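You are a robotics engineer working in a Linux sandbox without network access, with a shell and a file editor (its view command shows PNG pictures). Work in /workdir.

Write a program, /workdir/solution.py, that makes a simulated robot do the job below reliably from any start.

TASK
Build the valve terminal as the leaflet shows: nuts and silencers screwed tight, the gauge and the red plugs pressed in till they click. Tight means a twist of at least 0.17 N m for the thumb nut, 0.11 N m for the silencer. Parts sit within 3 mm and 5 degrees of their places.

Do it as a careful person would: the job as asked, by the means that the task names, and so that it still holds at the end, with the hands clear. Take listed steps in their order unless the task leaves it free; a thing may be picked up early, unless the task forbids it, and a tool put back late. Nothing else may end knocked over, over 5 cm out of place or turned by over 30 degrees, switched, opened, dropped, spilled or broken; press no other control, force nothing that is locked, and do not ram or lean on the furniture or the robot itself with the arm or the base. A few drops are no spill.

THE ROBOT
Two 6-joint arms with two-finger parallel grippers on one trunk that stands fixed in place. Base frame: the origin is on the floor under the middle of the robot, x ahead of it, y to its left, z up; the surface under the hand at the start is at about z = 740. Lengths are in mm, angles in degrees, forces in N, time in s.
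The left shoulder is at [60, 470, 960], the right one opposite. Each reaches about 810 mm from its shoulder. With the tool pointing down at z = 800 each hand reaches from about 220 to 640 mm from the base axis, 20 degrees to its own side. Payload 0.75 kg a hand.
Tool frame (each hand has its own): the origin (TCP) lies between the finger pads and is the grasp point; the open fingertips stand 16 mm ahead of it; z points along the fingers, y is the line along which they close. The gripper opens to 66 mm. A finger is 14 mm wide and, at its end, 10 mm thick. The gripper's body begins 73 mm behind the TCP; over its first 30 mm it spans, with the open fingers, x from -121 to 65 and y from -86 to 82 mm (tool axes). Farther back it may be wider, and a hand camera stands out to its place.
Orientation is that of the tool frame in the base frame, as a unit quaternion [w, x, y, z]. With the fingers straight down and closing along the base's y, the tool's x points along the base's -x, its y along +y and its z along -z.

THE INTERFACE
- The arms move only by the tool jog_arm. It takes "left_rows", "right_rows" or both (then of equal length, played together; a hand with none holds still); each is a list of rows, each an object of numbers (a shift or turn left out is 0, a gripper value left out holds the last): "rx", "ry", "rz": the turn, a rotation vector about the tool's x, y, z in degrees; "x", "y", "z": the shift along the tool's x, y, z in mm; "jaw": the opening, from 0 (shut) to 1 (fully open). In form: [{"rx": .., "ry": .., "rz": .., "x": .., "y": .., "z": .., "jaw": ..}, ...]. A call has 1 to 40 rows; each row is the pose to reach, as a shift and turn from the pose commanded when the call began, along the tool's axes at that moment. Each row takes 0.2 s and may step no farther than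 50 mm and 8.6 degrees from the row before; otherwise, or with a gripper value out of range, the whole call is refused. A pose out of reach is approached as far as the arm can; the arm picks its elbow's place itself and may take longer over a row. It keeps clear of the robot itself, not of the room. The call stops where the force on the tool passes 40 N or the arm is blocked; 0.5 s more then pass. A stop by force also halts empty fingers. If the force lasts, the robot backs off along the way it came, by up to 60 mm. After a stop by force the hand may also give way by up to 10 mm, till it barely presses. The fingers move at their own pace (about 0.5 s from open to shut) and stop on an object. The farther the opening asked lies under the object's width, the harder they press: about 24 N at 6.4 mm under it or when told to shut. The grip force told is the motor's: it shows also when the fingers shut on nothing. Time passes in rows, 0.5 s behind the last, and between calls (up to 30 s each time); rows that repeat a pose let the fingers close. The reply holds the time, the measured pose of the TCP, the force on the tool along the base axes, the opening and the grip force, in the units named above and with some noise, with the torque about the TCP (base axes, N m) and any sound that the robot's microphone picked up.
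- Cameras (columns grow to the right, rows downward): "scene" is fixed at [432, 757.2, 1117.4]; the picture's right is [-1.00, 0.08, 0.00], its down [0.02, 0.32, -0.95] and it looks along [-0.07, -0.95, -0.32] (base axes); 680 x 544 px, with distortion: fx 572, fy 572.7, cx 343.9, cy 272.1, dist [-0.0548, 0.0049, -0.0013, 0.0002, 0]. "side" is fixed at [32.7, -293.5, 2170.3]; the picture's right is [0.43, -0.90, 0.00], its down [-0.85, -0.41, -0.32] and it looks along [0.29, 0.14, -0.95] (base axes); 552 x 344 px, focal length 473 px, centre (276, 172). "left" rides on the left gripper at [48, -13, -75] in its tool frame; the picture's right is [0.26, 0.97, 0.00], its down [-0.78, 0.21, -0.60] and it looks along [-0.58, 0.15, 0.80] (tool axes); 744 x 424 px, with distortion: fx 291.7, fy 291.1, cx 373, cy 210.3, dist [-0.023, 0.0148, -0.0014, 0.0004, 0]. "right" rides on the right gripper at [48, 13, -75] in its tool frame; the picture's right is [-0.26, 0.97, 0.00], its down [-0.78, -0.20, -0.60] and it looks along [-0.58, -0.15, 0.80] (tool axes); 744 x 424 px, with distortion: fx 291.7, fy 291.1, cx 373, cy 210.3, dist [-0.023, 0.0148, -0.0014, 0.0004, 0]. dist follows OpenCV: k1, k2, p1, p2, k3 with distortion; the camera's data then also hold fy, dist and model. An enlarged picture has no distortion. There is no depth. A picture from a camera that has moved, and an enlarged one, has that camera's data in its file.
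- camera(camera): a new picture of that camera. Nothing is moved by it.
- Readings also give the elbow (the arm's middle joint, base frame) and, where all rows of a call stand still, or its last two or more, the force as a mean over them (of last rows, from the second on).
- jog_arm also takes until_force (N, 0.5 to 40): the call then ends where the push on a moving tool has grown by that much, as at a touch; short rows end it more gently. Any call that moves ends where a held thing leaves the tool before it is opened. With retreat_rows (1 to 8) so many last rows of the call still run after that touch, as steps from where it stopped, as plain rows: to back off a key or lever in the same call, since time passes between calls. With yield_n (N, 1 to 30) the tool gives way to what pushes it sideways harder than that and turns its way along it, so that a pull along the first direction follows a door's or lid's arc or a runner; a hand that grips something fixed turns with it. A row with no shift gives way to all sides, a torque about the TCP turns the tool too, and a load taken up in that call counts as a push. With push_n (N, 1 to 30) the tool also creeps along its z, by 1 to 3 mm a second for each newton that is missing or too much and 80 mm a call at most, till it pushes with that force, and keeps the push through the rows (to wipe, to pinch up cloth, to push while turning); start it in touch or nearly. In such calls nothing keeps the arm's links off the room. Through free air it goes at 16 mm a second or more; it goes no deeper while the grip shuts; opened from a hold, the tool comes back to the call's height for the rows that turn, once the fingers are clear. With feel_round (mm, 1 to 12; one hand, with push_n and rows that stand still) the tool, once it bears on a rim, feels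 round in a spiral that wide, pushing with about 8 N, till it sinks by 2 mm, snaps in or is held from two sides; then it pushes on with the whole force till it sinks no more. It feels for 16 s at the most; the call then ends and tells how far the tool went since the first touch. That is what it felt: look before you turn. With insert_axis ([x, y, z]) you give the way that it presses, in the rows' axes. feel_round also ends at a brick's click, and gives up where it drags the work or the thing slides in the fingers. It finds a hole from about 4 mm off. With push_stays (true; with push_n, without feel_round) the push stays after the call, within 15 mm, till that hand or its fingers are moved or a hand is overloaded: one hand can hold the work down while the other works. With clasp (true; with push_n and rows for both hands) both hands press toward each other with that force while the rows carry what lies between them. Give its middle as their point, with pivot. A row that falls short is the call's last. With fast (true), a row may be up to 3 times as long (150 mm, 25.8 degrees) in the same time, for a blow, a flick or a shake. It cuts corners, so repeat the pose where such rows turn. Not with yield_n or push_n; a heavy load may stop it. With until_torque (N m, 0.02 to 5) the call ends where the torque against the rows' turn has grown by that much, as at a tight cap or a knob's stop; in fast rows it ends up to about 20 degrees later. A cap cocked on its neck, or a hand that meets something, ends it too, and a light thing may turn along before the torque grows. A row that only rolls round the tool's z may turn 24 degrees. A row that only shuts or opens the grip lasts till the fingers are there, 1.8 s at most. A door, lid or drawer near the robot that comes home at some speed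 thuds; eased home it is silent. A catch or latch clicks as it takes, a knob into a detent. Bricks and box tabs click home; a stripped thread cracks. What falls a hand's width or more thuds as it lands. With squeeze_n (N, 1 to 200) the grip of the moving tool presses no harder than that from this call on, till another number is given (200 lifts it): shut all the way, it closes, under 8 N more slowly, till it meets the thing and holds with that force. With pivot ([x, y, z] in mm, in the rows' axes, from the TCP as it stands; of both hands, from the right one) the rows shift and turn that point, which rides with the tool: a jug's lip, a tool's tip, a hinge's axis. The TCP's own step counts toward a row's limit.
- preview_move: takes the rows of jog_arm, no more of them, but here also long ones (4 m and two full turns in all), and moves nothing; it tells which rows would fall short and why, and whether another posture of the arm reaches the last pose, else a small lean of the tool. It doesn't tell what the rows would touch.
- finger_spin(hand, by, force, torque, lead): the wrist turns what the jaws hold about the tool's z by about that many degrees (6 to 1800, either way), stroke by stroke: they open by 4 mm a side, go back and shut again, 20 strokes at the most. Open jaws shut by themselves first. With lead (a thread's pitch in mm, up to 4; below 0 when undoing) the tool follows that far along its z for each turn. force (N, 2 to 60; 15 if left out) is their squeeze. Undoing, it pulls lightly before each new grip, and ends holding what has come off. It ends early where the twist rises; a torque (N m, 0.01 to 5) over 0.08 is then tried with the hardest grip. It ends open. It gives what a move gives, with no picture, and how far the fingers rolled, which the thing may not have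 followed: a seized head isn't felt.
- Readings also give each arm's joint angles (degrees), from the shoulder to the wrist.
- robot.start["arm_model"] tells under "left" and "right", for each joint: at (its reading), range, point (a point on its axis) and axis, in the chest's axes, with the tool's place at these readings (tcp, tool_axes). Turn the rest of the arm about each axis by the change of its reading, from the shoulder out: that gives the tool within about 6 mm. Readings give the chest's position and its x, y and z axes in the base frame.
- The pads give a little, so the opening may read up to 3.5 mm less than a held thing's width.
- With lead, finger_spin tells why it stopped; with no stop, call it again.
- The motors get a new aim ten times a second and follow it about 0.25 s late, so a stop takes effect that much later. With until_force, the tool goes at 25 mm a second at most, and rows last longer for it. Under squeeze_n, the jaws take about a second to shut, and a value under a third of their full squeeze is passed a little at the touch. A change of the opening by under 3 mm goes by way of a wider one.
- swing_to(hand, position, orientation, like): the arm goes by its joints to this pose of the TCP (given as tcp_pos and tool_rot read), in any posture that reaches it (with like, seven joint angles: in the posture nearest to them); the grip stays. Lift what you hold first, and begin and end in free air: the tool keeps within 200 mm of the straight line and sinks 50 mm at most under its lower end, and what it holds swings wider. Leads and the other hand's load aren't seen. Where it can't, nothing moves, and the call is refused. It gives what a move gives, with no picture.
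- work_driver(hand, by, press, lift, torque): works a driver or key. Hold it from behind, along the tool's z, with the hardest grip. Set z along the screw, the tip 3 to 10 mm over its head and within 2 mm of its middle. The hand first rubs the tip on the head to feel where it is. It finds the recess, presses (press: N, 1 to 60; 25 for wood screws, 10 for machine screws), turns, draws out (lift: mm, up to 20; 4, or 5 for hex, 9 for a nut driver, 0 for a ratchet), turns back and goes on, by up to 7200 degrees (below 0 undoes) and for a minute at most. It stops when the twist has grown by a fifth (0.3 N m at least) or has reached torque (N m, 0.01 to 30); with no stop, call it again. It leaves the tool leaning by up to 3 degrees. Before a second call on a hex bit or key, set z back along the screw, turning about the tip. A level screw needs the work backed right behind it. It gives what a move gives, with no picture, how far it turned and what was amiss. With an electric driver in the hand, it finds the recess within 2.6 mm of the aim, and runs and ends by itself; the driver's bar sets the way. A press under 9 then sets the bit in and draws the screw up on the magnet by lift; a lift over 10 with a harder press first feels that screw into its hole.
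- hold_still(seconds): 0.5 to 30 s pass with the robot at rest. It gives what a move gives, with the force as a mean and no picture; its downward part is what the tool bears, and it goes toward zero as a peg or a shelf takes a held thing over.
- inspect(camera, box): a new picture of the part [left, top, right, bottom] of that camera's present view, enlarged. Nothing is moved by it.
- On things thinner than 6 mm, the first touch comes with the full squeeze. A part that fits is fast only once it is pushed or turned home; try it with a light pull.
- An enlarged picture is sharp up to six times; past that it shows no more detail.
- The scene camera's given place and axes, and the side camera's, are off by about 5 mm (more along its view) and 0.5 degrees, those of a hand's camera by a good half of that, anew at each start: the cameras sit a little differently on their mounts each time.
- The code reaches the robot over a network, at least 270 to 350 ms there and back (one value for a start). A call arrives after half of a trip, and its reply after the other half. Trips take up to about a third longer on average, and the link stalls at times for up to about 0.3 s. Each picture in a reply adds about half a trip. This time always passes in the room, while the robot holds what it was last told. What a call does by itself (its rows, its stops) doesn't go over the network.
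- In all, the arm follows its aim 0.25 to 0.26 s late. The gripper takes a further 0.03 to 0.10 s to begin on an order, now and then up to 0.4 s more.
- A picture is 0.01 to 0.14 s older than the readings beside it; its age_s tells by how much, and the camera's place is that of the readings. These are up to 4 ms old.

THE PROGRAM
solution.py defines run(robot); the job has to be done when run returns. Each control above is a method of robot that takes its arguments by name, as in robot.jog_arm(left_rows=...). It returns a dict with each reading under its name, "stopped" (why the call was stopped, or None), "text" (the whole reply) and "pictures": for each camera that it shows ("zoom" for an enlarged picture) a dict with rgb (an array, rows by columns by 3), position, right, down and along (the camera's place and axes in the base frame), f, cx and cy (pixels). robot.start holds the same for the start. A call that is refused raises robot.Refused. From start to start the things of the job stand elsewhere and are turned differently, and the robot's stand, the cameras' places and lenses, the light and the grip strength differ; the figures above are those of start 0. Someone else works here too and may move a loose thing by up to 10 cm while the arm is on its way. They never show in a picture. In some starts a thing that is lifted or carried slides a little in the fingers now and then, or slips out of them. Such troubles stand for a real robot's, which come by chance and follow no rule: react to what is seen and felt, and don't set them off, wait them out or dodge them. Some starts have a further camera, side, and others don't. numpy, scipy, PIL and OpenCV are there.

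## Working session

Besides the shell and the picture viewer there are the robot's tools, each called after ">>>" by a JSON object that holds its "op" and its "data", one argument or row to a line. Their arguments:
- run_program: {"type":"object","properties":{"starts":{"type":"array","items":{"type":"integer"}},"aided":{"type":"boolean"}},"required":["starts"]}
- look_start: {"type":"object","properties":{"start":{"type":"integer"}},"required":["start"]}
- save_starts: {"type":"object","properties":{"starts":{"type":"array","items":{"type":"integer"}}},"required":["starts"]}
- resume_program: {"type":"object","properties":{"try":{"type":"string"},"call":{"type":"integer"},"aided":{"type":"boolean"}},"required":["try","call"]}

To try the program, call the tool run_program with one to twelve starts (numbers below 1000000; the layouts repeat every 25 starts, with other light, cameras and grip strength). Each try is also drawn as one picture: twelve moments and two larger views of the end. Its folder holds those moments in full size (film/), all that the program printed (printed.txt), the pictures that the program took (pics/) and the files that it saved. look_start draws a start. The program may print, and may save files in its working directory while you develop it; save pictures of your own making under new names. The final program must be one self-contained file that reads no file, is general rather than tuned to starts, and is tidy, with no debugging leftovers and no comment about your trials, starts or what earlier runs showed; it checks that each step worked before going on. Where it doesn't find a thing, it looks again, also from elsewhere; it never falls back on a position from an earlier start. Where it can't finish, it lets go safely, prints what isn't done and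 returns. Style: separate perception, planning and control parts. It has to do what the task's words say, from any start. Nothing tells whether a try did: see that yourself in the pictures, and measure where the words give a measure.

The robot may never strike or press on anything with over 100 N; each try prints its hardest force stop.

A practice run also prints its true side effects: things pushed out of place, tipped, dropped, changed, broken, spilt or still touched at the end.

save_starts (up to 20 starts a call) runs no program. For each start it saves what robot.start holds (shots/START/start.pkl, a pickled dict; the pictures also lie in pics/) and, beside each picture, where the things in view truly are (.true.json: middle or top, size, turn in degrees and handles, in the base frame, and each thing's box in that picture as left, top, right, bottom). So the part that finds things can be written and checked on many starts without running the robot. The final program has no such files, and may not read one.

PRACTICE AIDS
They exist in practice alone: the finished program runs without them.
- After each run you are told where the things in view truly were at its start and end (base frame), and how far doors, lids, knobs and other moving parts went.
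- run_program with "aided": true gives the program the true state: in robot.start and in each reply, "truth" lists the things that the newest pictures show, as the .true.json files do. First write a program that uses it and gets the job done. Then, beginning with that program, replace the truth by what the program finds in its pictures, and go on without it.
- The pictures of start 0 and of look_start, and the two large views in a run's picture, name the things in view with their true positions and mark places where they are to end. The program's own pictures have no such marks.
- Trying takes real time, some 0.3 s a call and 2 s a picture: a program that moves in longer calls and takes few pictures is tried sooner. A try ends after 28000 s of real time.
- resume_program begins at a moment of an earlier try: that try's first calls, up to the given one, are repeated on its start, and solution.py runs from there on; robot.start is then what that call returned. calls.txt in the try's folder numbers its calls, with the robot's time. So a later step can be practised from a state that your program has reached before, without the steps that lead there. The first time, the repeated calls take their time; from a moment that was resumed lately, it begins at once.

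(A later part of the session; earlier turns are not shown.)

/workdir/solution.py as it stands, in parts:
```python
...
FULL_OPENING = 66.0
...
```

>>> {"op": "run_program", "data": {
  "starts": [210,235,260,285,202,213,227,208,216,212],
  "aided": true
}}

```text
start 210: the program ran to its end; ended at 326 s after 147 calls; force stops 0; side effects: none; picture: runs/032_start210/film.png
truly, at the start (base frame, mm): solenoid valve middle [704.0, 229.0, 763.0], turned 60.0 degrees; solenoid valve middle [312.0, -3.0, 763.0], turned -29.0 degrees; blanking block middle [513.0, -26.0, 757.0], turned 173.0 degrees; solenoid valve middle [550.0, 137.0, 763.0], turned 127.0 degrees; solenoid valve middle [439.0, 165.0, 763.0], turned 66.0 degrees; clamp bar middle [562.0, -42.0, 745.0], turned 94.0 degrees; thumb nut middle [625.0, -409.0, 749.0], turned -172.0 degrees; silencer middle [659.0, -206.0, 762.0], turned 116.0 degrees; blanking plug middle [360.0, -257.0, 754.0], turned 95.0 degrees; thumb nut middle [336.0, -420.0, 749.0], turned -85.0 degrees; silencer middle [559.0, -293.0, 762.0], turned -82.0 degrees; blanking plug middle [354.0, -360.0, 754.0], turned -102.0 degrees; pressure gauge middle [549.0, -214.0, 757.0], turned 41.0 degrees
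truly, at the end (base frame, mm): solenoid valve middle [704.0, 229.0, 763.0], turned 60.0 degrees; solenoid valve middle [312.0, -3.0, 763.0], turned -29.0 degrees; blanking block middle [513.0, -26.0, 757.0], turned 173.0 degrees; solenoid valve middle [550.0, 137.0, 763.0], turned 127.0 degrees; solenoid valve middle [439.0, 165.0, 763.0], turned 66.0 degrees; clamp bar middle [562.0, -42.0, 745.0], turned 94.0 degrees; thumb nut middle [625.0, -409.0, 749.0], turned -172.0 degrees; silencer middle [659.0, -206.0, 762.0], turned 116.0 degrees; blanking plug middle [377.0, -38.0, 791.0], turned -94.0 degrees; thumb nut middle [336.0, -420.0, 749.0], turned -85.0 degrees; silencer middle [559.0, -293.0, 762.0], turned -82.0 degrees; blanking plug middle [354.0, -360.0, 754.0], turned -102.0 degrees; pressure gauge middle [549.0, -214.0, 757.0], turned 41.0 degrees; light sensor middle [604.0, 502.0, 770.0], turned -90.0 degrees; reflector middle [659.0, 502.0, 773.0], turned -90.0 degrees; leaflet middle [792.0, -115.0, 873.0], turned -89.0 degrees

start 235: the program ran to its end; ended at 316 s after 144 calls; force stops 0; side effects: none; picture: runs/032_start235/film.png
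truly, at the start (base frame, mm): solenoid valve middle [704.0, 229.0, 763.0], turned 60.0 degrees; solenoid valve middle [312.0, -3.0, 763.0], turned -29.0 degrees; blanking block middle [513.0, -26.0, 757.0], turned 173.0 degrees; solenoid valve middle [550.0, 137.0, 763.0], turned 127.0 degrees; solenoid valve middle [439.0, 165.0, 763.0], turned 66.0 degrees; clamp bar middle [562.0, -42.0, 745.0], turned 94.0 degrees; thumb nut middle [625.0, -409.0, 749.0], turned -172.0 degrees; silencer middle [659.0, -206.0, 762.0], turned 116.0 degrees; blanking plug middle [360.0, -257.0, 754.0], turned 95.0 degrees; thumb nut middle [336.0, -420.0, 749.0], turned -85.0 degrees; silencer middle [559.0, -293.0, 762.0], turned -82.0 degrees; blanking plug middle [354.0, -360.0, 754.0], turned -102.0 degrees; pressure gauge middle [549.0, -214.0, 757.0], turned 41.0 degrees; light sensor middle [604.0, 502.0, 770.0], turned -90.0 degrees; reflector middle [659.0, 502.0, 773.0], turned -90.0 degrees; side guide middle [687.0, 576.0, 749.0], turned 0.0 degrees
truly, at the end (base frame, mm): solenoid valve middle [704.0, 229.0, 763.0], turned 60.0 degrees; solenoid valve middle [312.0, -3.0, 763.0], turned -29.0 degrees; blanking block middle [513.0, -26.0, 757.0], turned 173.0 degrees; solenoid valve middle [550.0, 137.0, 763.0], turned 127.0 degrees; solenoid valve middle [439.0, 165.0, 763.0], turned 66.0 degrees; clamp bar middle [562.0, -42.0, 745.0], turned 94.0 degrees; thumb nut middle [625.0, -409.0, 749.0], turned -172.0 degrees; silencer middle [659.0, -206.0, 762.0], turned 116.0 degrees; blanking plug middle [377.0, -38.0, 791.0], turned -94.0 degrees; thumb nut middle [336.0, -420.0, 749.0], turned -85.0 degrees; silencer middle [559.0, -293.0, 762.0], turned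 -82.0 degrees; blanking plug middle [354.0, -360.0, 754.0], turned -102.0 degrees; pressure gauge middle [549.0, -214.0, 757.0], turned 41.0 degrees; light sensor middle [604.0, 502.0, 770.0], turned -90.0 degrees; reflector middle [659.0, 502.0, 773.0], turned -90.0 degrees

start 260: the program ran to its end; ended at 317 s after 145 calls; force stops 0; side effects: none; picture: runs/032_start260/film.png
truly, at the start (base frame, mm): solenoid valve middle [704.0, 229.0, 763.0], turned 60.0 degrees; solenoid valve middle [312.0, -3.0, 763.0], turned -29.0 degrees; blanking block middle [513.0, -26.0, 757.0], turned 173.0 degrees; solenoid valve middle [550.0, 137.0, 763.0], turned 127.0 degrees; solenoid valve middle [439.0, 165.0, 763.0], turned 66.0 degrees; clamp bar middle [562.0, -42.0, 745.0], turned 94.0 degrees; thumb nut middle [625.0, -409.0, 749.0], turned -172.0 degrees; silencer middle [659.0, -206.0, 762.0], turned 116.0 degrees; blanking plug middle [360.0, -257.0, 754.0], turned 95.0 degrees; thumb nut middle [336.0, -420.0, 749.0], turned -85.0 degrees; silencer middle [559.0, -293.0, 762.0], turned -82.0 degrees; blanking plug middle [354.0, -360.0, 754.0], turned -102.0 degrees; pressure gauge middle [549.0, -214.0, 757.0], turned 41.0 degrees; light sensor middle [604.0, 502.0, 770.0], turned -90.0 degrees; reflector middle [659.0, 502.0, 773.0], turned -90.0 degrees; side guide middle [687.0, 576.0, 749.0], turned 0.0 degrees
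truly, at the end (base frame, mm): solenoid valve middle [704.0, 229.0, 763.0], turned 60.0 degrees; solenoid valve middle [312.0, -3.0, 763.0], turned -29.0 degrees; blanking block middle [513.0, -26.0, 757.0], turned 173.0 degrees; solenoid valve middle [550.0, 137.0, 763.0], turned 127.0 degrees; solenoid valve middle [439.0, 165.0, 763.0], turned 66.0 degrees; clamp bar middle [562.0, -42.0, 745.0], turned 94.0 degrees; thumb nut middle [625.0, -409.0, 749.0], turned -172.0 degrees; silencer middle [659.0, -206.0, 762.0], turned 116.0 degrees; blanking plug middle [377.0, -38.0, 791.0], turned -45.0 degrees; thumb nut middle [336.0, -420.0, 749.0], turned -85.0 degrees; silencer middle [559.0, -293.0, 762.0], turned -82.0 degrees; blanking plug middle [354.0, -360.0, 754.0], turned -102.0 degrees; pressure gauge middle [549.0, -214.0, 757.0], turned 41.0 degrees; light sensor middle [604.0, 502.0, 770.0], turned -90.0 degrees; reflector middle [659.0, 502.0, 773.0], turned -90.0 degrees; leaflet middle [792.0, -115.0, 873.0], turned -89.0 degrees

start 285: the program ran to its end; ended at 330 s after 148 calls; force stops 0; side effects: none; picture: runs/032_start285/film.png
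truly, at the start (base frame, mm): solenoid valve middle [704.0, 229.0, 763.0], turned 60.0 degrees; solenoid valve middle [312.0, -3.0, 763.0], turned -29.0 degrees; blanking block middle [513.0, -26.0, 757.0], turned 173.0 degrees; solenoid valve middle [550.0, 137.0, 763.0], turned 127.0 degrees; solenoid valve middle [439.0, 165.0, 763.0], turned 66.0 degrees; clamp bar middle [562.0, -42.0, 745.0], turned 94.0 degrees; thumb nut middle [625.0, -409.0, 749.0], turned -172.0 degrees; silencer middle [659.0, -206.0, 762.0], turned 116.0 degrees; blanking plug middle [360.0, -257.0, 754.0], turned 95.0 degrees; thumb nut middle [336.0, -420.0, 749.0], turned -85.0 degrees; silencer middle [559.0, -293.0, 762.0], turned -82.0 degrees; blanking plug middle [354.0, -360.0, 754.0], turned -102.0 degrees; pressure gauge middle [549.0, -214.0, 757.0], turned 41.0 degrees
truly, at the end (base frame, mm): solenoid valve middle [704.0, 229.0, 763.0], turned 60.0 degrees; solenoid valve middle [312.0, -3.0, 763.0], turned -29.0 degrees; blanking block middle [513.0, -26.0, 757.0], turned 173.0 degrees; solenoid valve middle [550.0, 137.0, 763.0], turned 127.0 degrees; solenoid valve middle [439.0, 165.0, 763.0], turned 66.0 degrees; clamp bar middle [562.0, -42.0, 745.0], turned 94.0 degrees; thumb nut middle [625.0, -409.0, 749.0], turned -172.0 degrees; silencer middle [659.0, -206.0, 762.0], turned 116.0 degrees; blanking plug middle [377.0, -38.0, 791.0], turned -49.0 degrees; thumb nut middle [336.0, -420.0, 749.0], turned -85.0 degrees; silencer middle [559.0, -293.0, 762.0], turned -82.0 degrees; blanking plug middle [354.0, -360.0, 754.0], turned -102.0 degrees; pressure gauge middle [549.0, -214.0, 757.0], turned 41.0 degrees; light sensor middle [604.0, 502.0, 770.0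], turned -90.0 degrees; reflector middle [659.0, 502.0, 773.0], turned -90.0 degrees; leaflet middle [792.0, -115.0, 873.0], turned -89.0 degrees

start 202: the program ran to its end; ended at 434 s after 181 calls; force stops 0; side effects: vt plug1 on the floor; picture: runs/032_start202/film.png
truly, at the start (base frame, mm): solenoid valve middle [533.0, 73.0, 763.0], turned 125.0 degrees; solenoid valve middle [503.0, 144.0, 763.0], turned -2.0 degrees; blanking block middle [657.0, 217.0, 757.0], turned 28.0 degrees; solenoid valve middle [475.0, 288.0, 763.0], turned 27.0 degrees; solenoid valve middle [336.0, 222.0, 763.0], turned -159.0 degrees; clamp bar middle [639.0, 60.0, 745.0], turned -95.0 degrees; thumb nut middle [507.0, -47.0, 749.0], turned -67.0 degrees; silencer middle [639.0, -186.0, 762.0], turned -101.0 degrees; blanking plug middle [456.0, -462.0, 746.0], turned -10.0 degrees; thumb nut middle [544.0, -195.0, 749.0], turned 140.0 degrees; silencer middle [557.0, -93.0, 762.0], turned -51.0 degrees; blanking plug middle [510.0, -482.0, 754.0], turned -113.0 degrees; pressure gauge middle [335.0, -322.0, 757.0], turned -26.0 degrees
truly, at the end (base frame, mm): solenoid valve middle [533.0, 73.0, 763.0], turned 125.0 degrees; solenoid valve middle [503.0, 144.0, 763.0], turned -2.0 degrees; blanking block middle [657.0, 217.0, 757.0], turned 28.0 degrees; solenoid valve middle [475.0, 288.0, 763.0], turned 27.0 degrees; solenoid valve middle [336.0, 222.0, 763.0], turned -159.0 degrees; clamp bar middle [639.0, 60.0, 745.0], turned -95.0 degrees; thumb nut middle [507.0, -47.0, 749.0], turned -67.0 degrees; silencer middle [639.0, -186.0, 762.0], turned -101.0 degrees; blanking plug middle [942.0, -360.0, 746.0], turned 18.0 degrees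; thumb nut middle [544.0, -195.0, 749.0], turned 140.0 degrees; silencer middle [557.0, -93.0, 762.0], turned -51.0 degrees; blanking plug middle [471.0, -467.0, 746.0], turned -163.0 degrees; pressure gauge middle [335.0, -322.0, 757.0], turned -26.0 degrees; light sensor middle [604.0, 502.0, 770.0], turned -90.0 degrees; reflector middle [659.0, 502.0, 773.0], turned -90.0 degrees

start 213: the program ran to its end; ended at 337 s after 129 calls; force stops 0; side effects: none; picture: runs/032_start213/film.png
truly, at the start (base frame, mm): solenoid valve middle [505.0, -73.0, 763.0], turned 144.0 degrees; solenoid valve middle [381.0, 137.0, 763.0], turned 120.0 degrees; blanking block middle [345.0, 217.0, 757.0], turned -25.0 degrees; solenoid valve middle [651.0, 183.0, 763.0], turned -133.0 degrees; solenoid valve middle [472.0, 118.0, 763.0], turned -65.0 degrees; clamp bar middle [600.0, -30.0, 745.0], turned 85.0 degrees; thumb nut middle [636.0, -350.0, 749.0], turned -175.0 degrees; silencer middle [654.0, -499.0, 762.0], turned -139.0 degrees; blanking plug middle [495.0, -142.0, 754.0], turned -150.0 degrees; thumb nut middle [636.0, -257.0, 749.0], turned 118.0 degrees; silencer middle [342.0, -385.0, 762.0], turned -70.0 degrees; blanking plug middle [494.0, -171.0, 746.0], turned 105.0 degrees; pressure gauge middle [541.0, -302.0, 757.0], turned -101.0 degrees
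truly, at the end (base frame, mm): solenoid valve middle [505.0, -73.0, 763.0], turned 144.0 degrees; solenoid valve middle [381.0, 137.0, 763.0], turned 120.0 degrees; blanking block middle [345.0, 217.0, 757.0], turned -25.0 degrees; solenoid valve middle [651.0, 183.0, 763.0], turned -133.0 degrees; solenoid valve middle [472.0, 118.0, 763.0], turned -65.0 degrees; clamp bar middle [600.0, -30.0, 745.0], turned 85.0 degrees; thumb nut middle [636.0, -350.0, 749.0], turned -175.0 degrees; silencer middle [654.0, -499.0, 762.0], turned -139.0 degrees; blanking plug middle [495.0, -142.0, 754.0], turned -150.0 degrees; thumb nut middle [636.0, -257.0, 749.0], turned 118.0 degrees; silencer middle [342.0, -385.0, 762.0], turned -70.0 degrees; blanking plug middle [473.0, -295.0, 749.0], turned -113.0 degrees; pressure gauge middle [541.0, -302.0, 757.0], turned -101.0 degrees; light sensor middle [603.0, 452.0, 770.0], turned -90.0 degrees; reflector middle [659.0, 452.0, 773.0], turned -90.0 degrees

start 227: the program ran to its end; ended at 449 s after 184 calls; force stops 0; side effects: none; picture: runs/032_start227/film.png
truly, at the start (base frame, mm): solenoid valve middle [533.0, 73.0, 763.0], turned 125.0 degrees; solenoid valve middle [503.0, 144.0, 763.0], turned -2.0 degrees; blanking block middle [657.0, 217.0, 757.0], turned 28.0 degrees; solenoid valve middle [475.0, 288.0, 763.0], turned 27.0 degrees; solenoid valve middle [336.0, 222.0, 763.0], turned -159.0 degrees; clamp bar middle [639.0, 60.0, 745.0], turned -95.0 degrees; thumb nut middle [507.0, -47.0, 749.0], turned -67.0 degrees; silencer middle [639.0, -186.0, 762.0], turned -101.0 degrees; blanking plug middle [456.0, -462.0, 746.0], turned -10.0 degrees; thumb nut middle [544.0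, -195.0, 749.0], turned 140.0 degrees; silencer middle [557.0, -93.0, 762.0], turned -51.0 degrees; blanking plug middle [510.0, -482.0, 754.0], turned -113.0 degrees; pressure gauge middle [335.0, -322.0, 757.0], turned -26.0 degrees
truly, at the end (base frame, mm): solenoid valve middle [533.0, 73.0, 763.0], turned 125.0 degrees; solenoid valve middle [503.0, 144.0, 763.0], turned -2.0 degrees; blanking block middle [657.0, 217.0, 757.0], turned 28.0 degrees; solenoid valve middle [475.0, 288.0, 763.0], turned 27.0 degrees; solenoid valve middle [336.0, 222.0, 763.0], turned -159.0 degrees; clamp bar middle [639.0, 60.0, 745.0], turned -95.0 degrees; thumb nut middle [507.0, -47.0, 749.0], turned -67.0 degrees; silencer middle [639.0, -186.0, 762.0], turned -101.0 degrees; blanking plug middle [487.0, -523.0, 746.0], turned 87.0 degrees; thumb nut middle [544.0, -195.0, 749.0], turned 140.0 degrees; silencer middle [557.0, -93.0, 762.0], turned -51.0 degrees; blanking plug middle [510.0, -482.0, 754.0], turned -113.0 degrees; pressure gauge middle [335.0, -322.0, 757.0], turned -26.0 degrees; light sensor middle [604.0, 502.0, 770.0], turned -90.0 degrees; reflector middle [659.0, 502.0, 773.0], turned -90.0 degrees

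start 208: the program ran to its end; ended at 521 s after 208 calls; force stops 0; side effects: vt silencer2 is still touched; picture: runs/032_start208/film.png
truly, at the start (base frame, mm): solenoid valve middle [309.0, 215.0, 763.0], turned 6.0 degrees; solenoid valve middle [419.0, 241.0, 763.0], turned -146.0 degrees; blanking block middle [520.0, -1.0, 757.0], turned 118.0 degrees; solenoid valve middle [383.0, 148.0, 763.0], turned -108.0 degrees; solenoid valve middle [464.0, -89.0, 763.0], turned 131.0 degrees; clamp bar middle [549.0, 139.0, 745.0], turned -105.0 degrees; thumb nut middle [643.0, -461.0, 749.0], turned 110.0 degrees; silencer middle [357.0, -556.0, 762.0], turned 171.0 degrees; blanking plug middle [274.0, -474.0, 754.0], turned 30.0 degrees; thumb nut middle [456.0, -148.0, 749.0], turned -149.0 degrees; silencer middle [455.0, -319.0, 750.0], turned -86.0 degrees; blanking plug middle [541.0, -338.0, 754.0], turned 25.0 degrees; pressure gauge middle [504.0, -249.0, 757.0], turned -40.0 degrees; leaflet middle [743.0, -209.0, 873.0], turned -94.0 degrees
truly, at the end (base frame, mm): solenoid valve middle [309.0, 215.0, 763.0], turned 6.0 degrees; solenoid valve middle [419.0, 241.0, 763.0], turned -146.0 degrees; blanking block middle [520.0, -1.0, 757.0], turned 118.0 degrees; solenoid valve middle [383.0, 148.0, 763.0], turned -108.0 degrees; solenoid valve middle [464.0, -89.0, 763.0], turned 131.0 degrees; clamp bar middle [549.0, 139.0, 745.0], turned -105.0 degrees; thumb nut middle [643.0, -461.0, 749.0], turned 110.0 degrees; silencer middle [357.0, -556.0, 762.0], turned 171.0 degrees; blanking plug middle [274.0, -474.0, 754.0], turned 30.0 degrees; thumb nut middle [456.0, -148.0, 749.0], turned -149.0 degrees;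 silencer middle [470.0, -322.0, 759.0], turned -59.0 degrees; blanking plug middle [541.0, -338.0, 754.0], turned 25.0 degrees; pressure gauge middle [504.0, -249.0, 757.0], turned -40.0 degrees; leaflet middle [743.0, -209.0, 873.0], turned -94.0 degrees; light sensor middle [553.0, 452.0, 770.0], turned -90.0 degrees; reflector middle [609.0, 452.0, 773.0], turned -90.0 degrees
time cap

start 216: the program ran to its end; ended at 523 s after 211 calls; force stops 0; side effects: none; picture: runs/032_start216/film.png
truly, at the start (base frame, mm): solenoid valve middle [631.0, 217.0, 763.0], turned 5.0 degrees; solenoid valve middle [357.0, 222.0, 763.0], turned -50.0 degrees; blanking block middle [524.0, -30.0, 757.0], turned -166.0 degrees; solenoid valve middle [351.0, 130.0, 763.0], turned -153.0 degrees; solenoid valve middle [613.0, 64.0, 763.0], turned 97.0 degrees; clamp bar middle [496.0, 226.0, 745.0], turned -102.0 degrees; thumb nut middle [582.0, -488.0, 749.0], turned -55.0 degrees; silencer middle [503.0, -116.0, 762.0], turned 98.0 degrees; blanking plug middle [572.0, -166.0, 754.0], turned 162.0 degrees; thumb nut middle [633.0, -372.0, 749.0], turned -161.0 degrees; silencer middle [615.0, -413.0, 750.0], turned -86.0 degrees; blanking plug middle [429.0, -522.0, 754.0], turned -173.0 degrees; pressure gauge middle [332.0, -384.0, 757.0], turned -28.0 degrees
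truly, at the end (base frame, mm): solenoid valve middle [631.0, 217.0, 763.0], turned 5.0 degrees; solenoid valve middle [357.0, 222.0, 763.0], turned -50.0 degrees; blanking block middle [524.0, -30.0, 757.0], turned -166.0 degrees; solenoid valve middle [351.0, 130.0, 763.0], turned -153.0 degrees; solenoid valve middle [613.0, 64.0, 763.0], turned 97.0 degrees; clamp bar middle [496.0, 226.0, 745.0], turned -102.0 degrees; thumb nut middle [582.0, -488.0, 749.0], turned -55.0 degrees; silencer middle [503.0, -116.0, 762.0], turned 98.0 degrees; blanking plug middle [572.0, -166.0, 754.0], turned 162.0 degrees; thumb nut middle [633.0, -372.0, 749.0], turned -161.0 degrees; silencer middle [485.0, -500.0, 750.0], turned -90.0 degrees; blanking plug middle [429.0, -522.0, 754.0], turned -173.0 degrees; pressure gauge middle [332.0, -384.0, 757.0], turned -28.0 degrees; light sensor middle [604.0, 502.0, 770.0], turned -90.0 degrees; reflector middle [659.0, 502.0, 773.0], turned -90.0 degrees
time cap

start 212: the program ran to its end; ended at 448 s after 156 calls; force stops 0; side effects: none; picture: runs/032_start212/film.png
truly, at the start (base frame, mm): solenoid valve middle [462.0, 115.0, 763.0], turned 174.0 degrees; solenoid valve middle [321.0, -62.0, 763.0], turned -176.0 degrees; blanking block middle [401.0, 178.0, 757.0], turned 143.0 degrees; solenoid valve middle [552.0, 202.0, 763.0], turned 68.0 degrees; solenoid valve middle [638.0, 145.0, 763.0], turned 171.0 degrees; clamp bar middle [570.0, 32.0, 745.0], turned -89.0 degrees; thumb nut middle [522.0, -246.0, 749.0], turned 10.0 degrees; silencer middle [514.0, -164.0, 762.0], turned -177.0 degrees; blanking plug middle [613.0, -516.0, 754.0], turned 132.0 degrees; thumb nut middle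 [534.0, -119.0, 749.0], turned 98.0 degrees; silencer middle [597.0, -360.0, 762.0], turned 163.0 degrees; blanking plug middle [559.0, -247.0, 754.0], turned 166.0 degrees; pressure gauge middle [491.0, -319.0, 758.0], turned 89.0 degrees
truly, at the end (base frame, mm): solenoid valve middle [462.0, 115.0, 763.0], turned 174.0 degrees; solenoid valve middle [321.0, -62.0, 763.0], turned -176.0 degrees; blanking block middle [401.0, 178.0, 757.0], turned 143.0 degrees; solenoid valve middle [552.0, 202.0, 763.0], turned 68.0 degrees; solenoid valve middle [638.0, 145.0, 763.0], turned 171.0 degrees; clamp bar middle [570.0, 32.0, 745.0], turned -89.0 degrees; thumb nut middle [522.0, -246.0, 749.0], turned 10.0 degrees; silencer middle [514.0, -164.0, 762.0], turned -177.0 degrees; blanking plug middle [613.0, -516.0, 754.0], turned 132.0 degrees; thumb nut middle [534.0, -119.0, 749.0], turned 98.0 degrees; silencer middle [597.0, -360.0, 762.0], turned 163.0 degrees; blanking plug middle [559.0, -247.0, 754.0], turned 166.0 degrees; pressure gauge middle [475.0, -547.0, 757.0], turned 64.0 degrees; light sensor middle [604.0, 452.0, 770.0], turned -90.0 degrees; reflector middle [659.0, 452.0, 773.0], turned -90.0 degrees
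```

```bash
cd /workdir; for s in 202 213 227 208 216 212; do echo == $s; ./nt 032_start$s 0 9999 | grep "ROUND\|pick\|gripped\|TROUBLE\|BROUGHT\|\] held\|set down\|TEXT\|CPU" | cut -c1-190; done
```

```text
== 202
[42 124] ROUND 30 [456.77 -461.16 746.04] False
[46 157] pick right 7.52 [13. -0. 19. -127.28 0. 127.28] 12 35.94 [459.12 -466.43 759.74] [0. -0. -1.]
[55 170] gripped 0.0 12 [0.17 -1.27 -0.12 0.15 -0.03 0.45]
[56 171] TROUBLE the fingers did not shut on the red plug as they should
[77 227] ROUND 45 [412.12 -528.53 746.04] False
[94 280] pick right 8.5 [13. 0. 19. -0. -90. -0.] 12 44.97 [410.73 -533.31 759.24] [0.07 -0.05 -1.]
[103 293] gripped 10.9 12 [0. -0.79 -0.27 0.31 0.29 0.19]
[117 314] set down -1.69
[121 320] BROUGHT 45
[121 320] ROUND 20 [489.79 -527.63 744.32] False
[124 336] pick right 5.47 [13. 0. 19. -0. -90. -0.] 12 31.87 [484.13 -530.71 759.23] [-0. 0.01 -1.]
[133 349] gripped 11.2 12 [-0.32 -1.22 0.07 0.16 -0.55 1.]
[148 368] set down -2.9
[152 375] BROUGHT 20
[152 375] ROUND 40 [489.91 -528.06 742.97] False
[171 419] pick right 7.48 [13. 0. 19. -0. -90. -0.] 12 41.41 [483.48 -529.91 759.25] [-0. -0.01 -1.]
[180 432] gripped 0.1 12 [1.64 1.24 1.3 -0.29 0.22 0.43]
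[181 434] TROUBLE the fingers did not shut on the red plug as they should
[181 434] CPU 117.14
== 213
[42 124] ROUND 30 [493.72 -173.02 745.42] False
[45 159] pick right 11.51 [13. -0. 19. -127.28 0. 127.28] 12 35.94 [498.23 -169.05 756.8] [0. 0. -1.]
[57 176] gripped 10.9 12 [-0.02 -0.17 0.73 -0.05 -0.38 0.41]
[72 200] set down -2.87
[76 207] BROUGHT 30
[76 207] ROUND 45 [476.16 -549.62 742.64] False
[79 223] pick right 7.99 [13. -0. 19. -127.28 0. 127.28] 12 44.97 [478.58 -545.06 756.07] [0. 0.01 -1.]
[88 236] gripped 18.5 12 [0.97 0.8 0.21 -0.19 -0.27 0.62]
[92 241] TROUBLE the red plug does not show in the fingers
[129 336] ROUND 40 [494.53 -143.86 752.89] True
[129 336] CPU 88.05
== 227
[42 127] ROUND 30 [455.18 -460.72 745.71] False
[46 162] pick right 7.51 [13. -0. 19. -127.28 0. 127.28] 12 35.94 [457.84 -466.89 758.96] [0. -0. -1.]
[55 176] gripped 11.2 12 [-0.42 -0.25 0.18 0.01 -0.08 0.22]
[69 200] set down -0.46
[73 207] BROUGHT 30
[73 207] ROUND 45 [504.66 -288.47 745.3] False
[76 222] pick right 7.99 [13. -0. 19. -127.28 0. 127.28] 12 44.97 [505.16 -282.77 758.8] [-0. 0.01 -1.]
[86 237] gripped 11.1 12 [-0.16 -0.56 1.07 -0.01 -0.47 0.8]
[90 241] TROUBLE the red plug does not show in the fingers
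[101 272] set down -0.54
[125 335] ROUND 20 [504.32 -288.58 745.2] False
[128 352] pick right 5.52 [13. -0. 19. -127.28 0. 127.28] 12 31.87 [499.74 -287.7 758.81] [-0. 0. -1.]
[137 366] gripped 11.1 12 [1.31 1.4 1. -0.38 -0.04 0.25]
[150 384] set down 0.41
[154 391] BROUGHT 20
[154 391] ROUND 40 [504.14 -288.35 746.13] False
[157 407] pick right 7.49 [13. -0. 19. -127.28 0. 127.28] 12 41.41 [504.62 -280.16 759.55] [-0. 0. -1.]
[167 421] gripped 11.5 12 [-0.01 0.2 0.33 -0.27 -0.44 0.62]
[180 441] set down 2.06
[184 448] BROUGHT 40
[184 448] CPU 132.14
== 208
[42 123] ROUND 30 [451.28 -322.79 749.84] False
[60 199] pick right 6.21 [11.1 -0. 17. -127.28 0. 127.28] 19.6 44.72 [447.84 -326.64 761.43] [-0.04 -0.03 -1.]
[70 213] gripped 23.2 19.6 [0.8 0.59 0.92 -0.52 -0.16 0.74]
[74 217] TROUBLE the silencer does not show in the fingers
[85 244] set down -0.17
[109 304] ROUND 45 [470.12 -328.81 749.84] False
[124 350] pick right 7.72 [11.1 -0. 17. -127.28 0. 127.28] 19.6 55.72 [468.59 -333.5 761.6] [-0.03 -0.03 -1.]
[133 363] gripped 23.4 19.6 [0.05 0.27 -0. -0.18 -0.41 0.62]
[137 368] TROUBLE the silencer does not show in the fingers
[148 391] set down -0.12
[172 450] ROUND 20 [474.81 -327.15 749.84] False
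[187 492] pick right 5.21 [11.1 -0. 17. -127.28 0. 127.28] 19.6 39.95 [471.51 -330.05 761.95] [-0.04 -0.01 -1.]
[197 506] gripped 18.6 19.6 [-1.39 1.2 -0.18 -0.7 -0.55 0.88]
[208 521] CPU 155.6
== 216
[42 128] ROUND 30 [613.37 -413.33 749.67] False
[60 200] pick right 6.3 [11.01 -0. 15.55 -118.68 0. 135.33] 19.6 44.72 [606.85 -415.31 761.58] [0.12 0.08 -0.99]
[70 215] gripped 18.3 19.6 [0.73 0.99 1.29 -0.26 -0.42 -0.17]
[83 238] set down 0.43
[87 245] BROUGHT 30
[87 245] ROUND 45 [484.43 -498.23 750.25] False
[105 291] pick right 7.84 [11.1 -0. 17. -127.28 0. 127.28] 19.6 55.72 [482.22 -500.38 763.27] [-0.09 0.03 -1.]
[114 305] gripped 23.9 19.6 [1.96 1.55 0.34 -0.26 0.1 0.61]
[118 310] TROUBLE the silencer does not show in the fingers
[129 338] set down 1.63
[153 398] ROUND 20 [487.4 -503.85 749.67] False
[168 438] pick right 5.24 [11.1 -0. 17. -127.28 0. 127.28] 19.6 39.95 [483.14 -501.42 761.97] [-0.05 -0.03 -1.]
[178 453] gripped 18.3 19.6 [0.07 -0.39 0.69 -0.36 -0.13 0.34]
[191 472] set down 1.1
[195 479] BROUGHT 20
[195 479] ROUND 40 [483.61 -498.47 750.85] False
[211 523] CPU 156.36
== 212
[42 124] ROUND 30 [493.98 -323.18 757.49] False
[57 180] TROUBLE the gauge is not where it was
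[77 245] ROUND 45 [559.42 -325.29 753.66] False
[89 288] TROUBLE the gauge can't be grasped where it lies
[109 351] ROUND 20 [562.06 -324.91 754.63] False
[127 400] pick right 6.39 [-0. -4.02 31.24 -105.7 105.7 35.88] 35.8 57.19 [563.34 -316.22 763.42] [0.06 -0.3 -0.95]
[139 417] gripped 36.4 35.8 [0.75 0.63 0.22 0.2 0.11 -0.1]
[152 441] set down 0.57
[156 448] BROUGHT 20
[156 448] ROUND 40 [476.58 -551.07 757.55] True
[156 448] CPU 139.29
```

```bash
cd /workdir; python3 - <<'EOF'
import sys; sys.path.insert(0,'/workdir/tmp'); from sub import sub
sub('50','''                opening, cost = (FULL_OPENING, 1.5) if is_upright else (needed + 4, 3.0)
                yield sweep[-1], opening, cost + size / 10 + abs(rake) / 2
''','''                cost = 1.5 + size / 10 + abs(rake) / 2 if is_upright else 4 + (size / 10) ** 2
                yield sweep[-1], FULL_OPENING if is_upright else needed + 4, cost
''')
EOF
for d in runs/031_*; do echo $d $(tail -1 $d/notes.txt) $(stat -c '%y' $d/notes.txt | cut -c12-19) $(stat -c '%y' $d/solution.py | cut -c12-19); done; for d in runs/032_*; do echo $d $(tail -1 $d/notes.txt) $(stat -c '%y' $d/notes.txt | cut -c12-19) $(stat -c '%y' $d/solution.py | cut -c12-19); done; df -h /workdir | tail -1; du -sh runs
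```

```text
runs/031_start176 [1256 2521] CPU 338.43 02:03:51 01:07:54
runs/031_start177 [1449 2625] CPU 310.75 02:06:35 01:08:28
runs/031_start181 [1221 2315] CPU 258.1 02:00:11 01:08:30
runs/031_start185 [1728 3501] CPU 495.26 02:24:29 01:07:16
runs/031_start186 [1249 2361] CPU 309.36 02:01:54 01:08:23
runs/031_start187 [1420 2677] CPU 315.26 02:05:59 01:07:50
runs/031_start188 [1602 2995] CPU 386.32 02:13:11 01:08:29
runs/031_start190 [1353 2516] CPU 300.36 02:05:40 01:07:19
runs/031_start192 [1360 2484] CPU 287.04 02:04:22 01:07:21
runs/031_start194 [1601 2894] CPU 359.62 02:14:09 01:07:21
runs/031_start195 [1728 3502] CPU 576.59 02:23:15 01:07:52
runs/031_start198 [1234 2276] CPU 269.41 01:59:19 01:07:51
runs/032_start202 [181 434] CPU 117.14 03:14:31 03:04:04
runs/032_start208 [208 521] CPU 155.6 03:16:29 03:04:05
runs/032_start210 [147 325] CPU 70.46 03:13:02 03:04:43
runs/032_start212 [156 448] CPU 139.29 03:15:51 03:04:22
runs/032_start213 [129 336] CPU 88.05 03:13:01 03:04:03
runs/032_start216 [211 523] CPU 156.36 03:17:07 03:04:26
runs/032_start227 [184 448] CPU 132.14 03:15:45 03:04:40
runs/032_start235 [144 314] CPU 78.43 03:12:25 03:04:03
runs/032_start260 [145 316] CPU 74.03 03:12:53 03:04:24
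runs/032_start285 [148 329] CPU 81.76 03:13:15 03:04:23
/dev/vda        252G   16G   66G  20% /
14G	runs
```

```bash
cd /workdir; sed -n 30,260p src/10*.py | sed -n '1,/^class Shape/p'; sed -n '/^def skin/,$p' src/10*.py; cat src/30*.py
```

```text
def about(axis, angles):
    """Rotation matrices about a unit axis, one for each angle."""
    angles = np.radians(angles)[..., None, None]
    return (np.cos(angles) * np.eye(3) + np.sin(angles) * np.cross(np.eye(3), axis)
            + (1 - np.cos(angles)) * np.outer(axis, axis))


def pose(position=(0, 0, 0), rotation=np.eye(3)):
    result = np.zeros(np.broadcast_shapes(np.shape(position)[:-1], rotation.shape[:-2]) + (4, 4))
    result[..., :3, :3], result[..., :3, 3], result[..., 3, 3] = rotation, position, 1
    return result


def turned(axis, angles):
    return pose(rotation=about(axis, angles))


def yawed(angles):
    return turned(Z, angles)


def inverse(frame):
    back = frame[:3, :3].T
    return pose(-back @ frame[:3, 3], back)


def apply(frames, points):
    """Points given in a frame, or in each of a stack of frames, as seen from outside."""
    if frames.ndim == 2:
        return np.asarray(points, float) @ frames[:3, :3].T + frames[:3, 3]
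    points = np.atleast_2d(points)
    return np.swapaxes(frames[:, :3] @ np.r_[points.T, np.ones((1, len(points)))], 1, 2)


def moved(frame, shift):
    return pose(shift) @ frame


def raised(frame, height):
    return moved(frame, np.multiply.outer(height, Z))


def twist_pose(twist):
    """Pose of six numbers: a shift and a rotation vector."""
    return pose(twist[:3], turn(twist[3:]))


def pose_twist(frame):
    return np.r_[frame[:3, 3], turn_vector(frame[:3, :3])]


def adjoint(frame):
    """Turns a small twist in `frame` into the same motion in the frame that it is given in."""
    result = np.kron(np.eye(2), frame[:3, :3])
    result[:3, 3:] = np.radians(np.cross(frame[:3, 3], frame[:3, :3].T).T)
    return result


def spread(*deviations):
    return np.diag(np.square(deviations))


def unit(vector):
    return vector / np.maximum(np.linalg.norm(vector, axis=-1, keepdims=True), 1e-9)


def angle_between(a, b):
    return float(np.degrees(np.arccos(np.clip(unit(a) @ unit(b), -1, 1))))


def turns_from(frame, frames):
    """By how much each of the frames is turned from that one."""
    return np.degrees(np.arccos(np.clip((np.einsum("nij,ij->n", frames[:, :3, :3], frame[:3, :3]) - 1) / 2, -1, 1)))


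def heading(vector):
    return float(np.degrees(np.arctan2(vector[1], vector[0])))


def wrap(angle):
    return (angle + 180.0) % 360.0 - 180.0


def turn_between(a, b):
    """The smallest turn that brings direction a onto direction b, as a rotation matrix."""
    axis = np.cross(a, b)
    return turn(angle_between(a, b) * (unit(axis) if np.linalg.norm(axis) > 1e-9 else Y))


def grid(*lines):
    """All combinations of the values, one to a row."""
    return np.stack(np.meshgrid(*lines, indexing="ij"), -1).reshape(-1, len(lines)).astype(float)


def span(reach, step):
    return np.arange(-round(reach / step), round(reach / step) + 1) * step


def spiral(count):
    """Directions that are spread evenly all round."""
    heights = 1 - (2 * np.arange(count) + 1) / count
    return (about(Z, 137.508 * np.arange(count)) @ about(Y, np.degrees(np.arccos(heights))))[:, :, 2]


@dataclass
class Solid:
    """A convex piece between two parallel polygons whose corners run anticlockwise about z."""
    bottom: np.ndarray
    top: np.ndarray
    colour: tuple
    painted: bool = False


def rectangle(x, y, z):
    return np.array([[x[0], y[0], z], [x[1], y[0], z], [x[1], y[1], z], [x[0], y[1], z]], float)


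def circle(radius, z, at=(0, 0), corners=24):
    angles = np.arange(corners) * 2 * np.pi / corners
    radius = radius * 2 / (1 + np.cos(np.pi / corners))
    return np.c_[at[0] + radius * np.cos(angles), at[1] + radius * np.sin(angles), np.full(corners, z)]


def block(x, y, z, colour):
    return Solid(rectangle(x, y, z[0]), rectangle(x, y, z[1]), colour)


def rod(radius, z, colour, at=(0, 0), top_radius=None, corners=24):
    return Solid(circle(radius, z[0], at, corners), circle(top_radius or radius, z[1], at, corners), colour)


def paint(outline, colour):
    """A flat mark, such as a gasket or the mouth of a hole, on a level face."""
    return Solid(outline - 0.02 * Z, outline + 0.05 * Z, colour, painted=True)


class Shape:
def skin(solids, step):
    """The solids' corners and points all over their faces, about `step` apart."""
    def between(first, last):
        return np.linspace(first, last, int(np.linalg.norm(last - first, axis=-1).max() * 2 / step) + 2).reshape(-1, 3)

    points = [np.r_[solid.bottom, solid.top] for solid in solids if len(solid.top) == 4]
    corners = sum(map(len, points))
    for solid in solids:
        count = int(np.linalg.norm(solid.bottom - np.roll(solid.bottom, 1, axis=0), axis=1).max() * 2 / step) + 2
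        bottom, top = (np.linspace(ring, np.roll(ring, 1, axis=0), count).reshape(-1, 3)
                       for ring in (solid.bottom, solid.top))
        points += [between(bottom, top), between(bottom, bottom.mean(0)), between(top, top.mean(0))]
    points = np.concatenate(points)
    return points[np.union1d(np.arange(corners), np.unique(np.round(points / step), axis=0, return_index=True)[1])]


def lattice(box, step):
    """Points in rows and columns over a block's sides and top, at most `step` apart."""
    low, high = box.bottom[0], box.top[2]
    points = grid(*(np.linspace(first, last, int((last - first) / step) + 2) for first, last in zip(low, high)))
    return points[np.isclose(points[:, :2], low[:2]).any(1) | np.isclose(points, high).any(1)]


@dataclass
class Body:
    shape: Shape
    frame: np.ndarray


# ======================================================================================
# Perception: pictures, and fitting a shape's edges to them
# ======================================================================================

COLOUR_AXES = np.array([[1 / 3, 1 / 3, 1 / 3], [0.8, -0.8, 0], [-0.4, -0.4, 0.8]], np.float32)


class Picture:
    """A picture without distortion. `frame` is the camera's pose: x right, y down, z along."""

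    def __init__(self, data):
        self.f, self.centre = float(data["f"]), np.array([data["cx"], data["cy"]], float)
        rgb = np.ascontiguousarray(data["rgb"][..., :3])
        if data.get("dist") is not None:
            lens = np.array([[self.f, 0, data["cx"] - 0.5], [0, data["fy"], data["cy"] - 0.5], [0, 0, 1]])
            plain = np.array([[self.f, 0, data["cx"] - 0.5], [0, self.f, data["cy"] - 0.5], [0, 0, 1]])
            maps = cv2.initUndistortRectifyMap(lens, np.array(data["dist"]), None, plain, rgb.shape[1::-1], cv2.CV_32F)
            rgb = cv2.remap(rgb, *maps, cv2.INTER_CUBIC, borderMode=cv2.BORDER_REPLICATE)
        self.centre -= 0.5
        self.rgb = rgb
        self.size = np.array(rgb.shape[1::-1])
        axes = np.column_stack([data["right"], data["down"], data["along"]])
        self.frame = pose(data["position"], Rotation.from_matrix(axes).as_matrix())
        self._blurred = {}

    def mat_colour(self):
        """The colour in which the mat shows, or None when little of it does."""
        colours = self.rgb[::4, ::4].reshape(-1, 3).astype(float)
        red, green, blue = colours.T
        mat = colours[(green > 1.1 * red) & (green < 1.65 * red) & (green > 0.97 * blue) & (green > 60)]
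        return np.median(mat, axis=0) if len(mat) > 0.04 * len(colours) else None

    def balance(self, mat_colour):
        """Takes out the camera's brightness and colour cast."""
        rgb = self.rgb * (np.array(MAT) / mat_colour)
        glare = (self.rgb.max(2) > 250) & (self.rgb.min(2) > 150)
        rgb[glare] = rgb[glare].max(1, keepdims=True)
        self.rgb = np.clip(rgb.round(), 0, 255).astype(np.uint8)

    def project(self, points):
        """Pixels of points given in the camera's frame."""
        return points[..., :2] / np.maximum(points[..., 2:], 1e-3) * self.f + self.centre

    def rays(self, pixels):
        flat = (pixels - self.centre) / self.f
        return np.concatenate([flat, np.ones_like(flat[..., :1])], -1)

    def shows(self, pixels, margin=0.0):
        return np.all((pixels >= margin) & (pixels <= self.size - 1 - margin), axis=-1)

    def colours_at(self, pixels, blur):
        """Brightness and two colour differences at a two-dimensional array of pixels."""
        if blur not in self._blurred:
            self._blurred[blur] = cv2.GaussianBlur(self.rgb.astype(np.float32) @ COLOUR_AXES.T, (0, 0), blur)
        pixels = pixels.astype(np.float32)
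        return cv2.remap(self._blurred[blur], pixels, None, cv2.INTER_LINEAR, borderMode=cv2.BORDER_REPLICATE)


@dataclass
class Hits:
    depth: np.ndarray
    body: np.ndarray
    solid: np.ndarray
    normal: np.ndarray
    colour: np.ndarray


def cast_rays(bodies, rays):
    """What rays from the camera meet first; the bodies' frames are given in the camera's frame."""
    count = len(rays)
    hits = Hits(np.full(count, np.inf), np.full(count, -1), np.full(count, -1), np.zeros((count, 3)),
                np.zeros((count, 3)))
    for index, body in enumerate(bodies):
        rotation = body.frame[:3, :3]
        depth, solid, normal = body.shape.cast(-body.frame[:3, 3] @ rotation, rays @ rotation)
        nearer = depth < hits.depth
        hits.depth[nearer], hits.body[nearer], hits.solid[nearer] = depth[nearer], index, solid[nearer]
        hits.normal[nearer] = normal[nearer] @ rotation.T
        hits.colour[nearer] = body.shape.colours[solid[nearer]]
    return hits


def expected_colours(hits, up):
    """The colours that hits should show, and by how much the light may change their brightness."""
    level = np.clip(hits.normal @ up, 0, 1)
    colours = hits.colour @ COLOUR_AXES.T * (0.62 + 0.38 * level)[:, None]
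    return colours, colours[:, 0] * (0.3 - 0.18 * level) + 4


@dataclass
class EdgeSamples:
    """Points on a shape's visible edges, with the change of colour that is expected across each."""
    edge: np.ndarray
    share: np.ndarray
    points: np.ndarray
    pixels: np.ndarray
    normals: np.ndarray
    contrast: np.ndarray

    def pick(self, chosen):
        return EdgeSamples(*(values[chosen] for values in vars(self).values()))


def sample_edges(picture, body, others, up, step, guard):
    """Samples the body's edges, leaving out what is hidden or lies within `guard` pixels of a nearer thing."""
    shape = body.shape
    edges = shape.facing_edges(inverse(body.frame)[:3, 3])
    ends = apply(body.frame, shape.edge_ends[edges])
    lengths = np.linalg.norm(ends[:, 1] - ends[:, 0], axis=1) * picture.f / np.maximum(ends[..., 2].mean(1), 40)
    along = np.r_[0, np.cumsum(lengths)]
    marks = np.arange(step / 2, along[-1], step)
    which = np.searchsorted(along, marks) - 1
    share = (marks - along[which]) / lengths[which]
    direction = ends[which, 1] - ends[which, 0]
    seen = ends[which, 0] + share[:, None] * direction
    pixels = picture.project(seen)
    tangent = picture.project(seen + 0.1 * unit(direction)) - pixels
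    normals = unit(tangent[:, ::-1] * [1, -1])
    samples = EdgeSamples(edges[which], share, apply(inverse(body.frame), seen), pixels, normals, seen)
    samples = samples.pick((seen[:, 2] > 15) & picture.shows(pixels, 4))
    if len(samples.edge) > 1500:
        samples = samples.pick(np.linspace(0, len(samples.edge) - 1, 1500).astype(int))
    count, depth = len(samples.edge), samples.contrast[:, 2]
    offsets = np.array([-1.0, 1.0, 0.0, -guard, guard])[:, None, None]
    hits = cast_rays([body] + others, picture.rays((samples.pixels + offsets * samples.normals).reshape(-1, 2)))
    colours, doubt = expected_colours(hits, up)
    colours, doubt = colours.reshape(5, count, 3), doubt.reshape(5, count)
    owner, solid, near = hits.body.reshape(5, count), hits.solid.reshape(5, count), hits.depth.reshape(5, count)
    normal = hits.normal.reshape(5, count, 3)
    visible = (near[2] > depth - 0.4) & ((owner[:2] == 0) & (solid[:2] == shape.edge_owner[samples.edge])).any(0)
    visible &= ~((owner[3:] > 0) & (near[3:] < depth - 2 - 3 * guard * depth / picture.f)).any(0)
    alike = np.all(hits.colour[:count] == hits.colour[count:2 * count], axis=1)
    visible &= ~alike | (np.sum(normal[0] * normal[1], 1) < 0.5)
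    contrast = colours[1] - colours[0]
    contrast[:, 0] = np.sign(contrast[:, 0]) * np.maximum(np.abs(contrast[:, 0]) - 0.8 * (doubt[0] + doubt[1]), 0)
    contrast[alike | (owner[:2] < 0).any(0)] = 0
    samples.contrast = contrast
    return samples.pick(visible)


def edge_response(picture, samples, pixels, pitch):
    """How strongly the picture shows each sample's edge at pixels (samples x places x 2), from 0 to 1."""
    across = samples.normals[:, None] * pitch
    change = picture.colours_at(pixels + across, 0.8 * pitch) - picture.colours_at(pixels - across, 0.8 * pitch)
    known = np.linalg.norm(samples.contrast, axis=1) > 10
    signed = np.einsum("npk,nk->np", change, unit(samples.contrast))
    strength = np.where(known[:, None], np.maximum(signed, 0), 0.6 * np.linalg.norm(change, axis=2))
    return strength / (strength + 12)


def find_edges(picture, samples, pitch, reach):
    """The three best edges across each sample: their offsets in pixels and their strengths."""
    offsets = np.arange(-reach - 1, reach + 2) * pitch
    response = edge_response(picture, samples, samples.pixels[:, None] + offsets[:, None] * samples.normals[:, None],
                             pitch)
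    before, here, after = response[:, :-2], response[:, 1:-1], response[:, 2:]
    peaks = np.where((here > before) & (here >= after) & (here > 0.17), here, 0)
    places = offsets[1:-1] + pitch * 0.5 * (before - after) / np.minimum(before - 2 * here + after, -1e-6)
    best = np.argsort(-peaks, axis=1)[:, :3]
    strengths = np.take_along_axis(peaks, best, 1)
    return np.where(strengths > 0, np.take_along_axis(places, best, 1), 1e3), strengths


def edges_shown(picture, samples, frame):
    """For each sample with a clear contrast: whether the picture shows it there when the shape has that pose."""
    samples = samples.pick(np.linalg.norm(samples.contrast, axis=1) > 10)
    if not len(samples.edge):
        return np.zeros(0, bool)
    seen = apply(frame, samples.points)
    across = samples.normals * (1 + 0.4 * picture.f / seen[:, 2:])
    colours = picture.colours_at(picture.project(seen) + np.array([-across, across]), 0.8)
    change = np.sum((colours[1] - colours[0]) * unit(samples.contrast), axis=1)
    return change > 4 + 0.08 * np.linalg.norm(samples.contrast, axis=1)


def best_shift(picture, samples, pitch, reach):
    """The shift of all samples within the picture at which they meet the most edges."""
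    samples = samples.pick(np.linspace(0, len(samples.edge) - 1, min(len(samples.edge), 250)).astype(int))
    line = np.arange(-int(reach / pitch), int(reach / pitch) + 1) * pitch
    shifts = np.stack(np.meshgrid(line, line), -1).reshape(-1, 2)
    scores = edge_response(picture, samples, samples.pixels[:, None] + shifts, pitch).mean(0)
    return shifts[np.argmax(scores * (1 - 0.15 * np.sum(shifts ** 2, 1) / reach ** 2))]


def pixel_jacobian(picture, frame, points, normals):
    """How far points move along their normals in the picture for a twist in the body's frame."""
    seen = apply(frame, points)
    pull = np.c_[normals, -np.sum(normals * seen[:, :2], 1) / seen[:, 2]] * (picture.f / seen[:, 2:])
    pull = pull @ frame[:3, :3]
    return np.c_[pull, np.radians(np.cross(points, pull))]


@dataclass
class Fit:
    """A shape's pose in the camera's frame; `information` is what the pictures alone tell of its twist."""
    frame: np.ndarray
    information: np.ndarray
    support: float
    samples: int


def fit_shape(pictures, shape, guess, prior, others, up, slack):
    """Fits the shape to pictures taken from one place.

    `guess` is its pose in the camera's frame, `prior` the covariance of a twist about that pose, `others`
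    are the bodies round it, and `slack` (mm) is how far to the side it is looked for."""
    frame, weight_of_prior = guess, np.linalg.inv(prior)
    distance = max(apply(guess, shape.middle)[2], 60)
    sharpest = max(picture.f for picture in pictures)
    coarse = np.clip(slack * sharpest / distance / 6, 1, max(1, min(shape.radius, 25) * sharpest / distance / 12))
    pitches = [2 ** level for level in range(int(round(np.log2(coarse))), -1, -1)]
    samples = sample_edges(pictures[0], Body(shape, frame), others, up, 3, 2)
    if len(samples.edge) > 10 and slack * pictures[0].f / distance > 4:
        pitch = max(1, int(pitches[0] * pictures[0].f / sharpest))
        shift = best_shift(pictures[0], samples, pitch, min(slack * pictures[0].f / distance, 25 * pitch))
        frame = moved(frame, np.r_[shift, 0] * np.median(apply(frame, samples.points)[:, 2]) / pictures[0].f)
    for pitch, reach in [(pitches[0], 6)] + [(pitch, 4) for pitch in pitches] + [(1, 3)]:
        found = []
        for picture in pictures:
            own = max(1, int(round(pitch * picture.f / sharpest)))
            samples = sample_edges(picture, Body(shape, frame), others, up, 3, 2 + own * reach / 2)
            if len(samples.edge):
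                found.append((picture, samples, own, *find_edges(picture, samples, own, reach)))
        if not found:
            return Fit(guess, np.zeros((6, 6)), 0.0, 0)
        for tolerance in reach * np.array([0.6, 0.45, 0.35, 0.3]):
            information, pull = np.zeros((6, 6)), np.zeros(6)
            for picture, samples, own, offsets, strengths in found:
                now = np.sum((picture.project(apply(frame, samples.points)) - samples.pixels) * samples.normals, 1)
                misses = offsets - now[:, None]
                scale = np.maximum(tolerance * own, 0.12 * picture.f / distance)
                weights = strengths / (1 + (misses / scale) ** 2) ** 2
                chosen = weights.argmax(1)[:, None]
                miss, weight = np.take_along_axis(misses, chosen, 1)[:, 0], np.take_along_axis(weights, chosen, 1)[:, 0]
                noise = 0.5 * own + 0.1 * picture.f / distance
                weight = weight * min(1.0, 60 / len(miss)) / noise ** 2
                jacobian = pixel_jacobian(picture, frame, samples.points, samples.normals)
                information += jacobian.T @ (jacobian * weight[:, None])
                pull += jacobian.T @ (miss * weight)
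            away = pose_twist(inverse(guess) @ frame)
            frame = frame @ twist_pose(np.linalg.solve(information + weight_of_prior, pull - weight_of_prior @ away))
    shown = np.concatenate([edges_shown(picture, samples, frame) for picture, samples, *_ in found])
    return Fit(frame, information, shown.sum() / max(len(shown), 1), len(shown))


def dial_turn(picture, frame):
    """How far a fitted gauge must be turned about its axis to match the green arc on its dial."""
    ring = circle(ARC_RADIUS, DIAL_HEIGHT, corners=180)
    green = -picture.colours_at(picture.project(apply(frame, ring))[None], 1)[0, :, 1]
    return heading(np.clip((green - np.median(green)) / np.ptp(green) - 0.25, 0, 0.25) @ ring) - ARC_ANGLE
```

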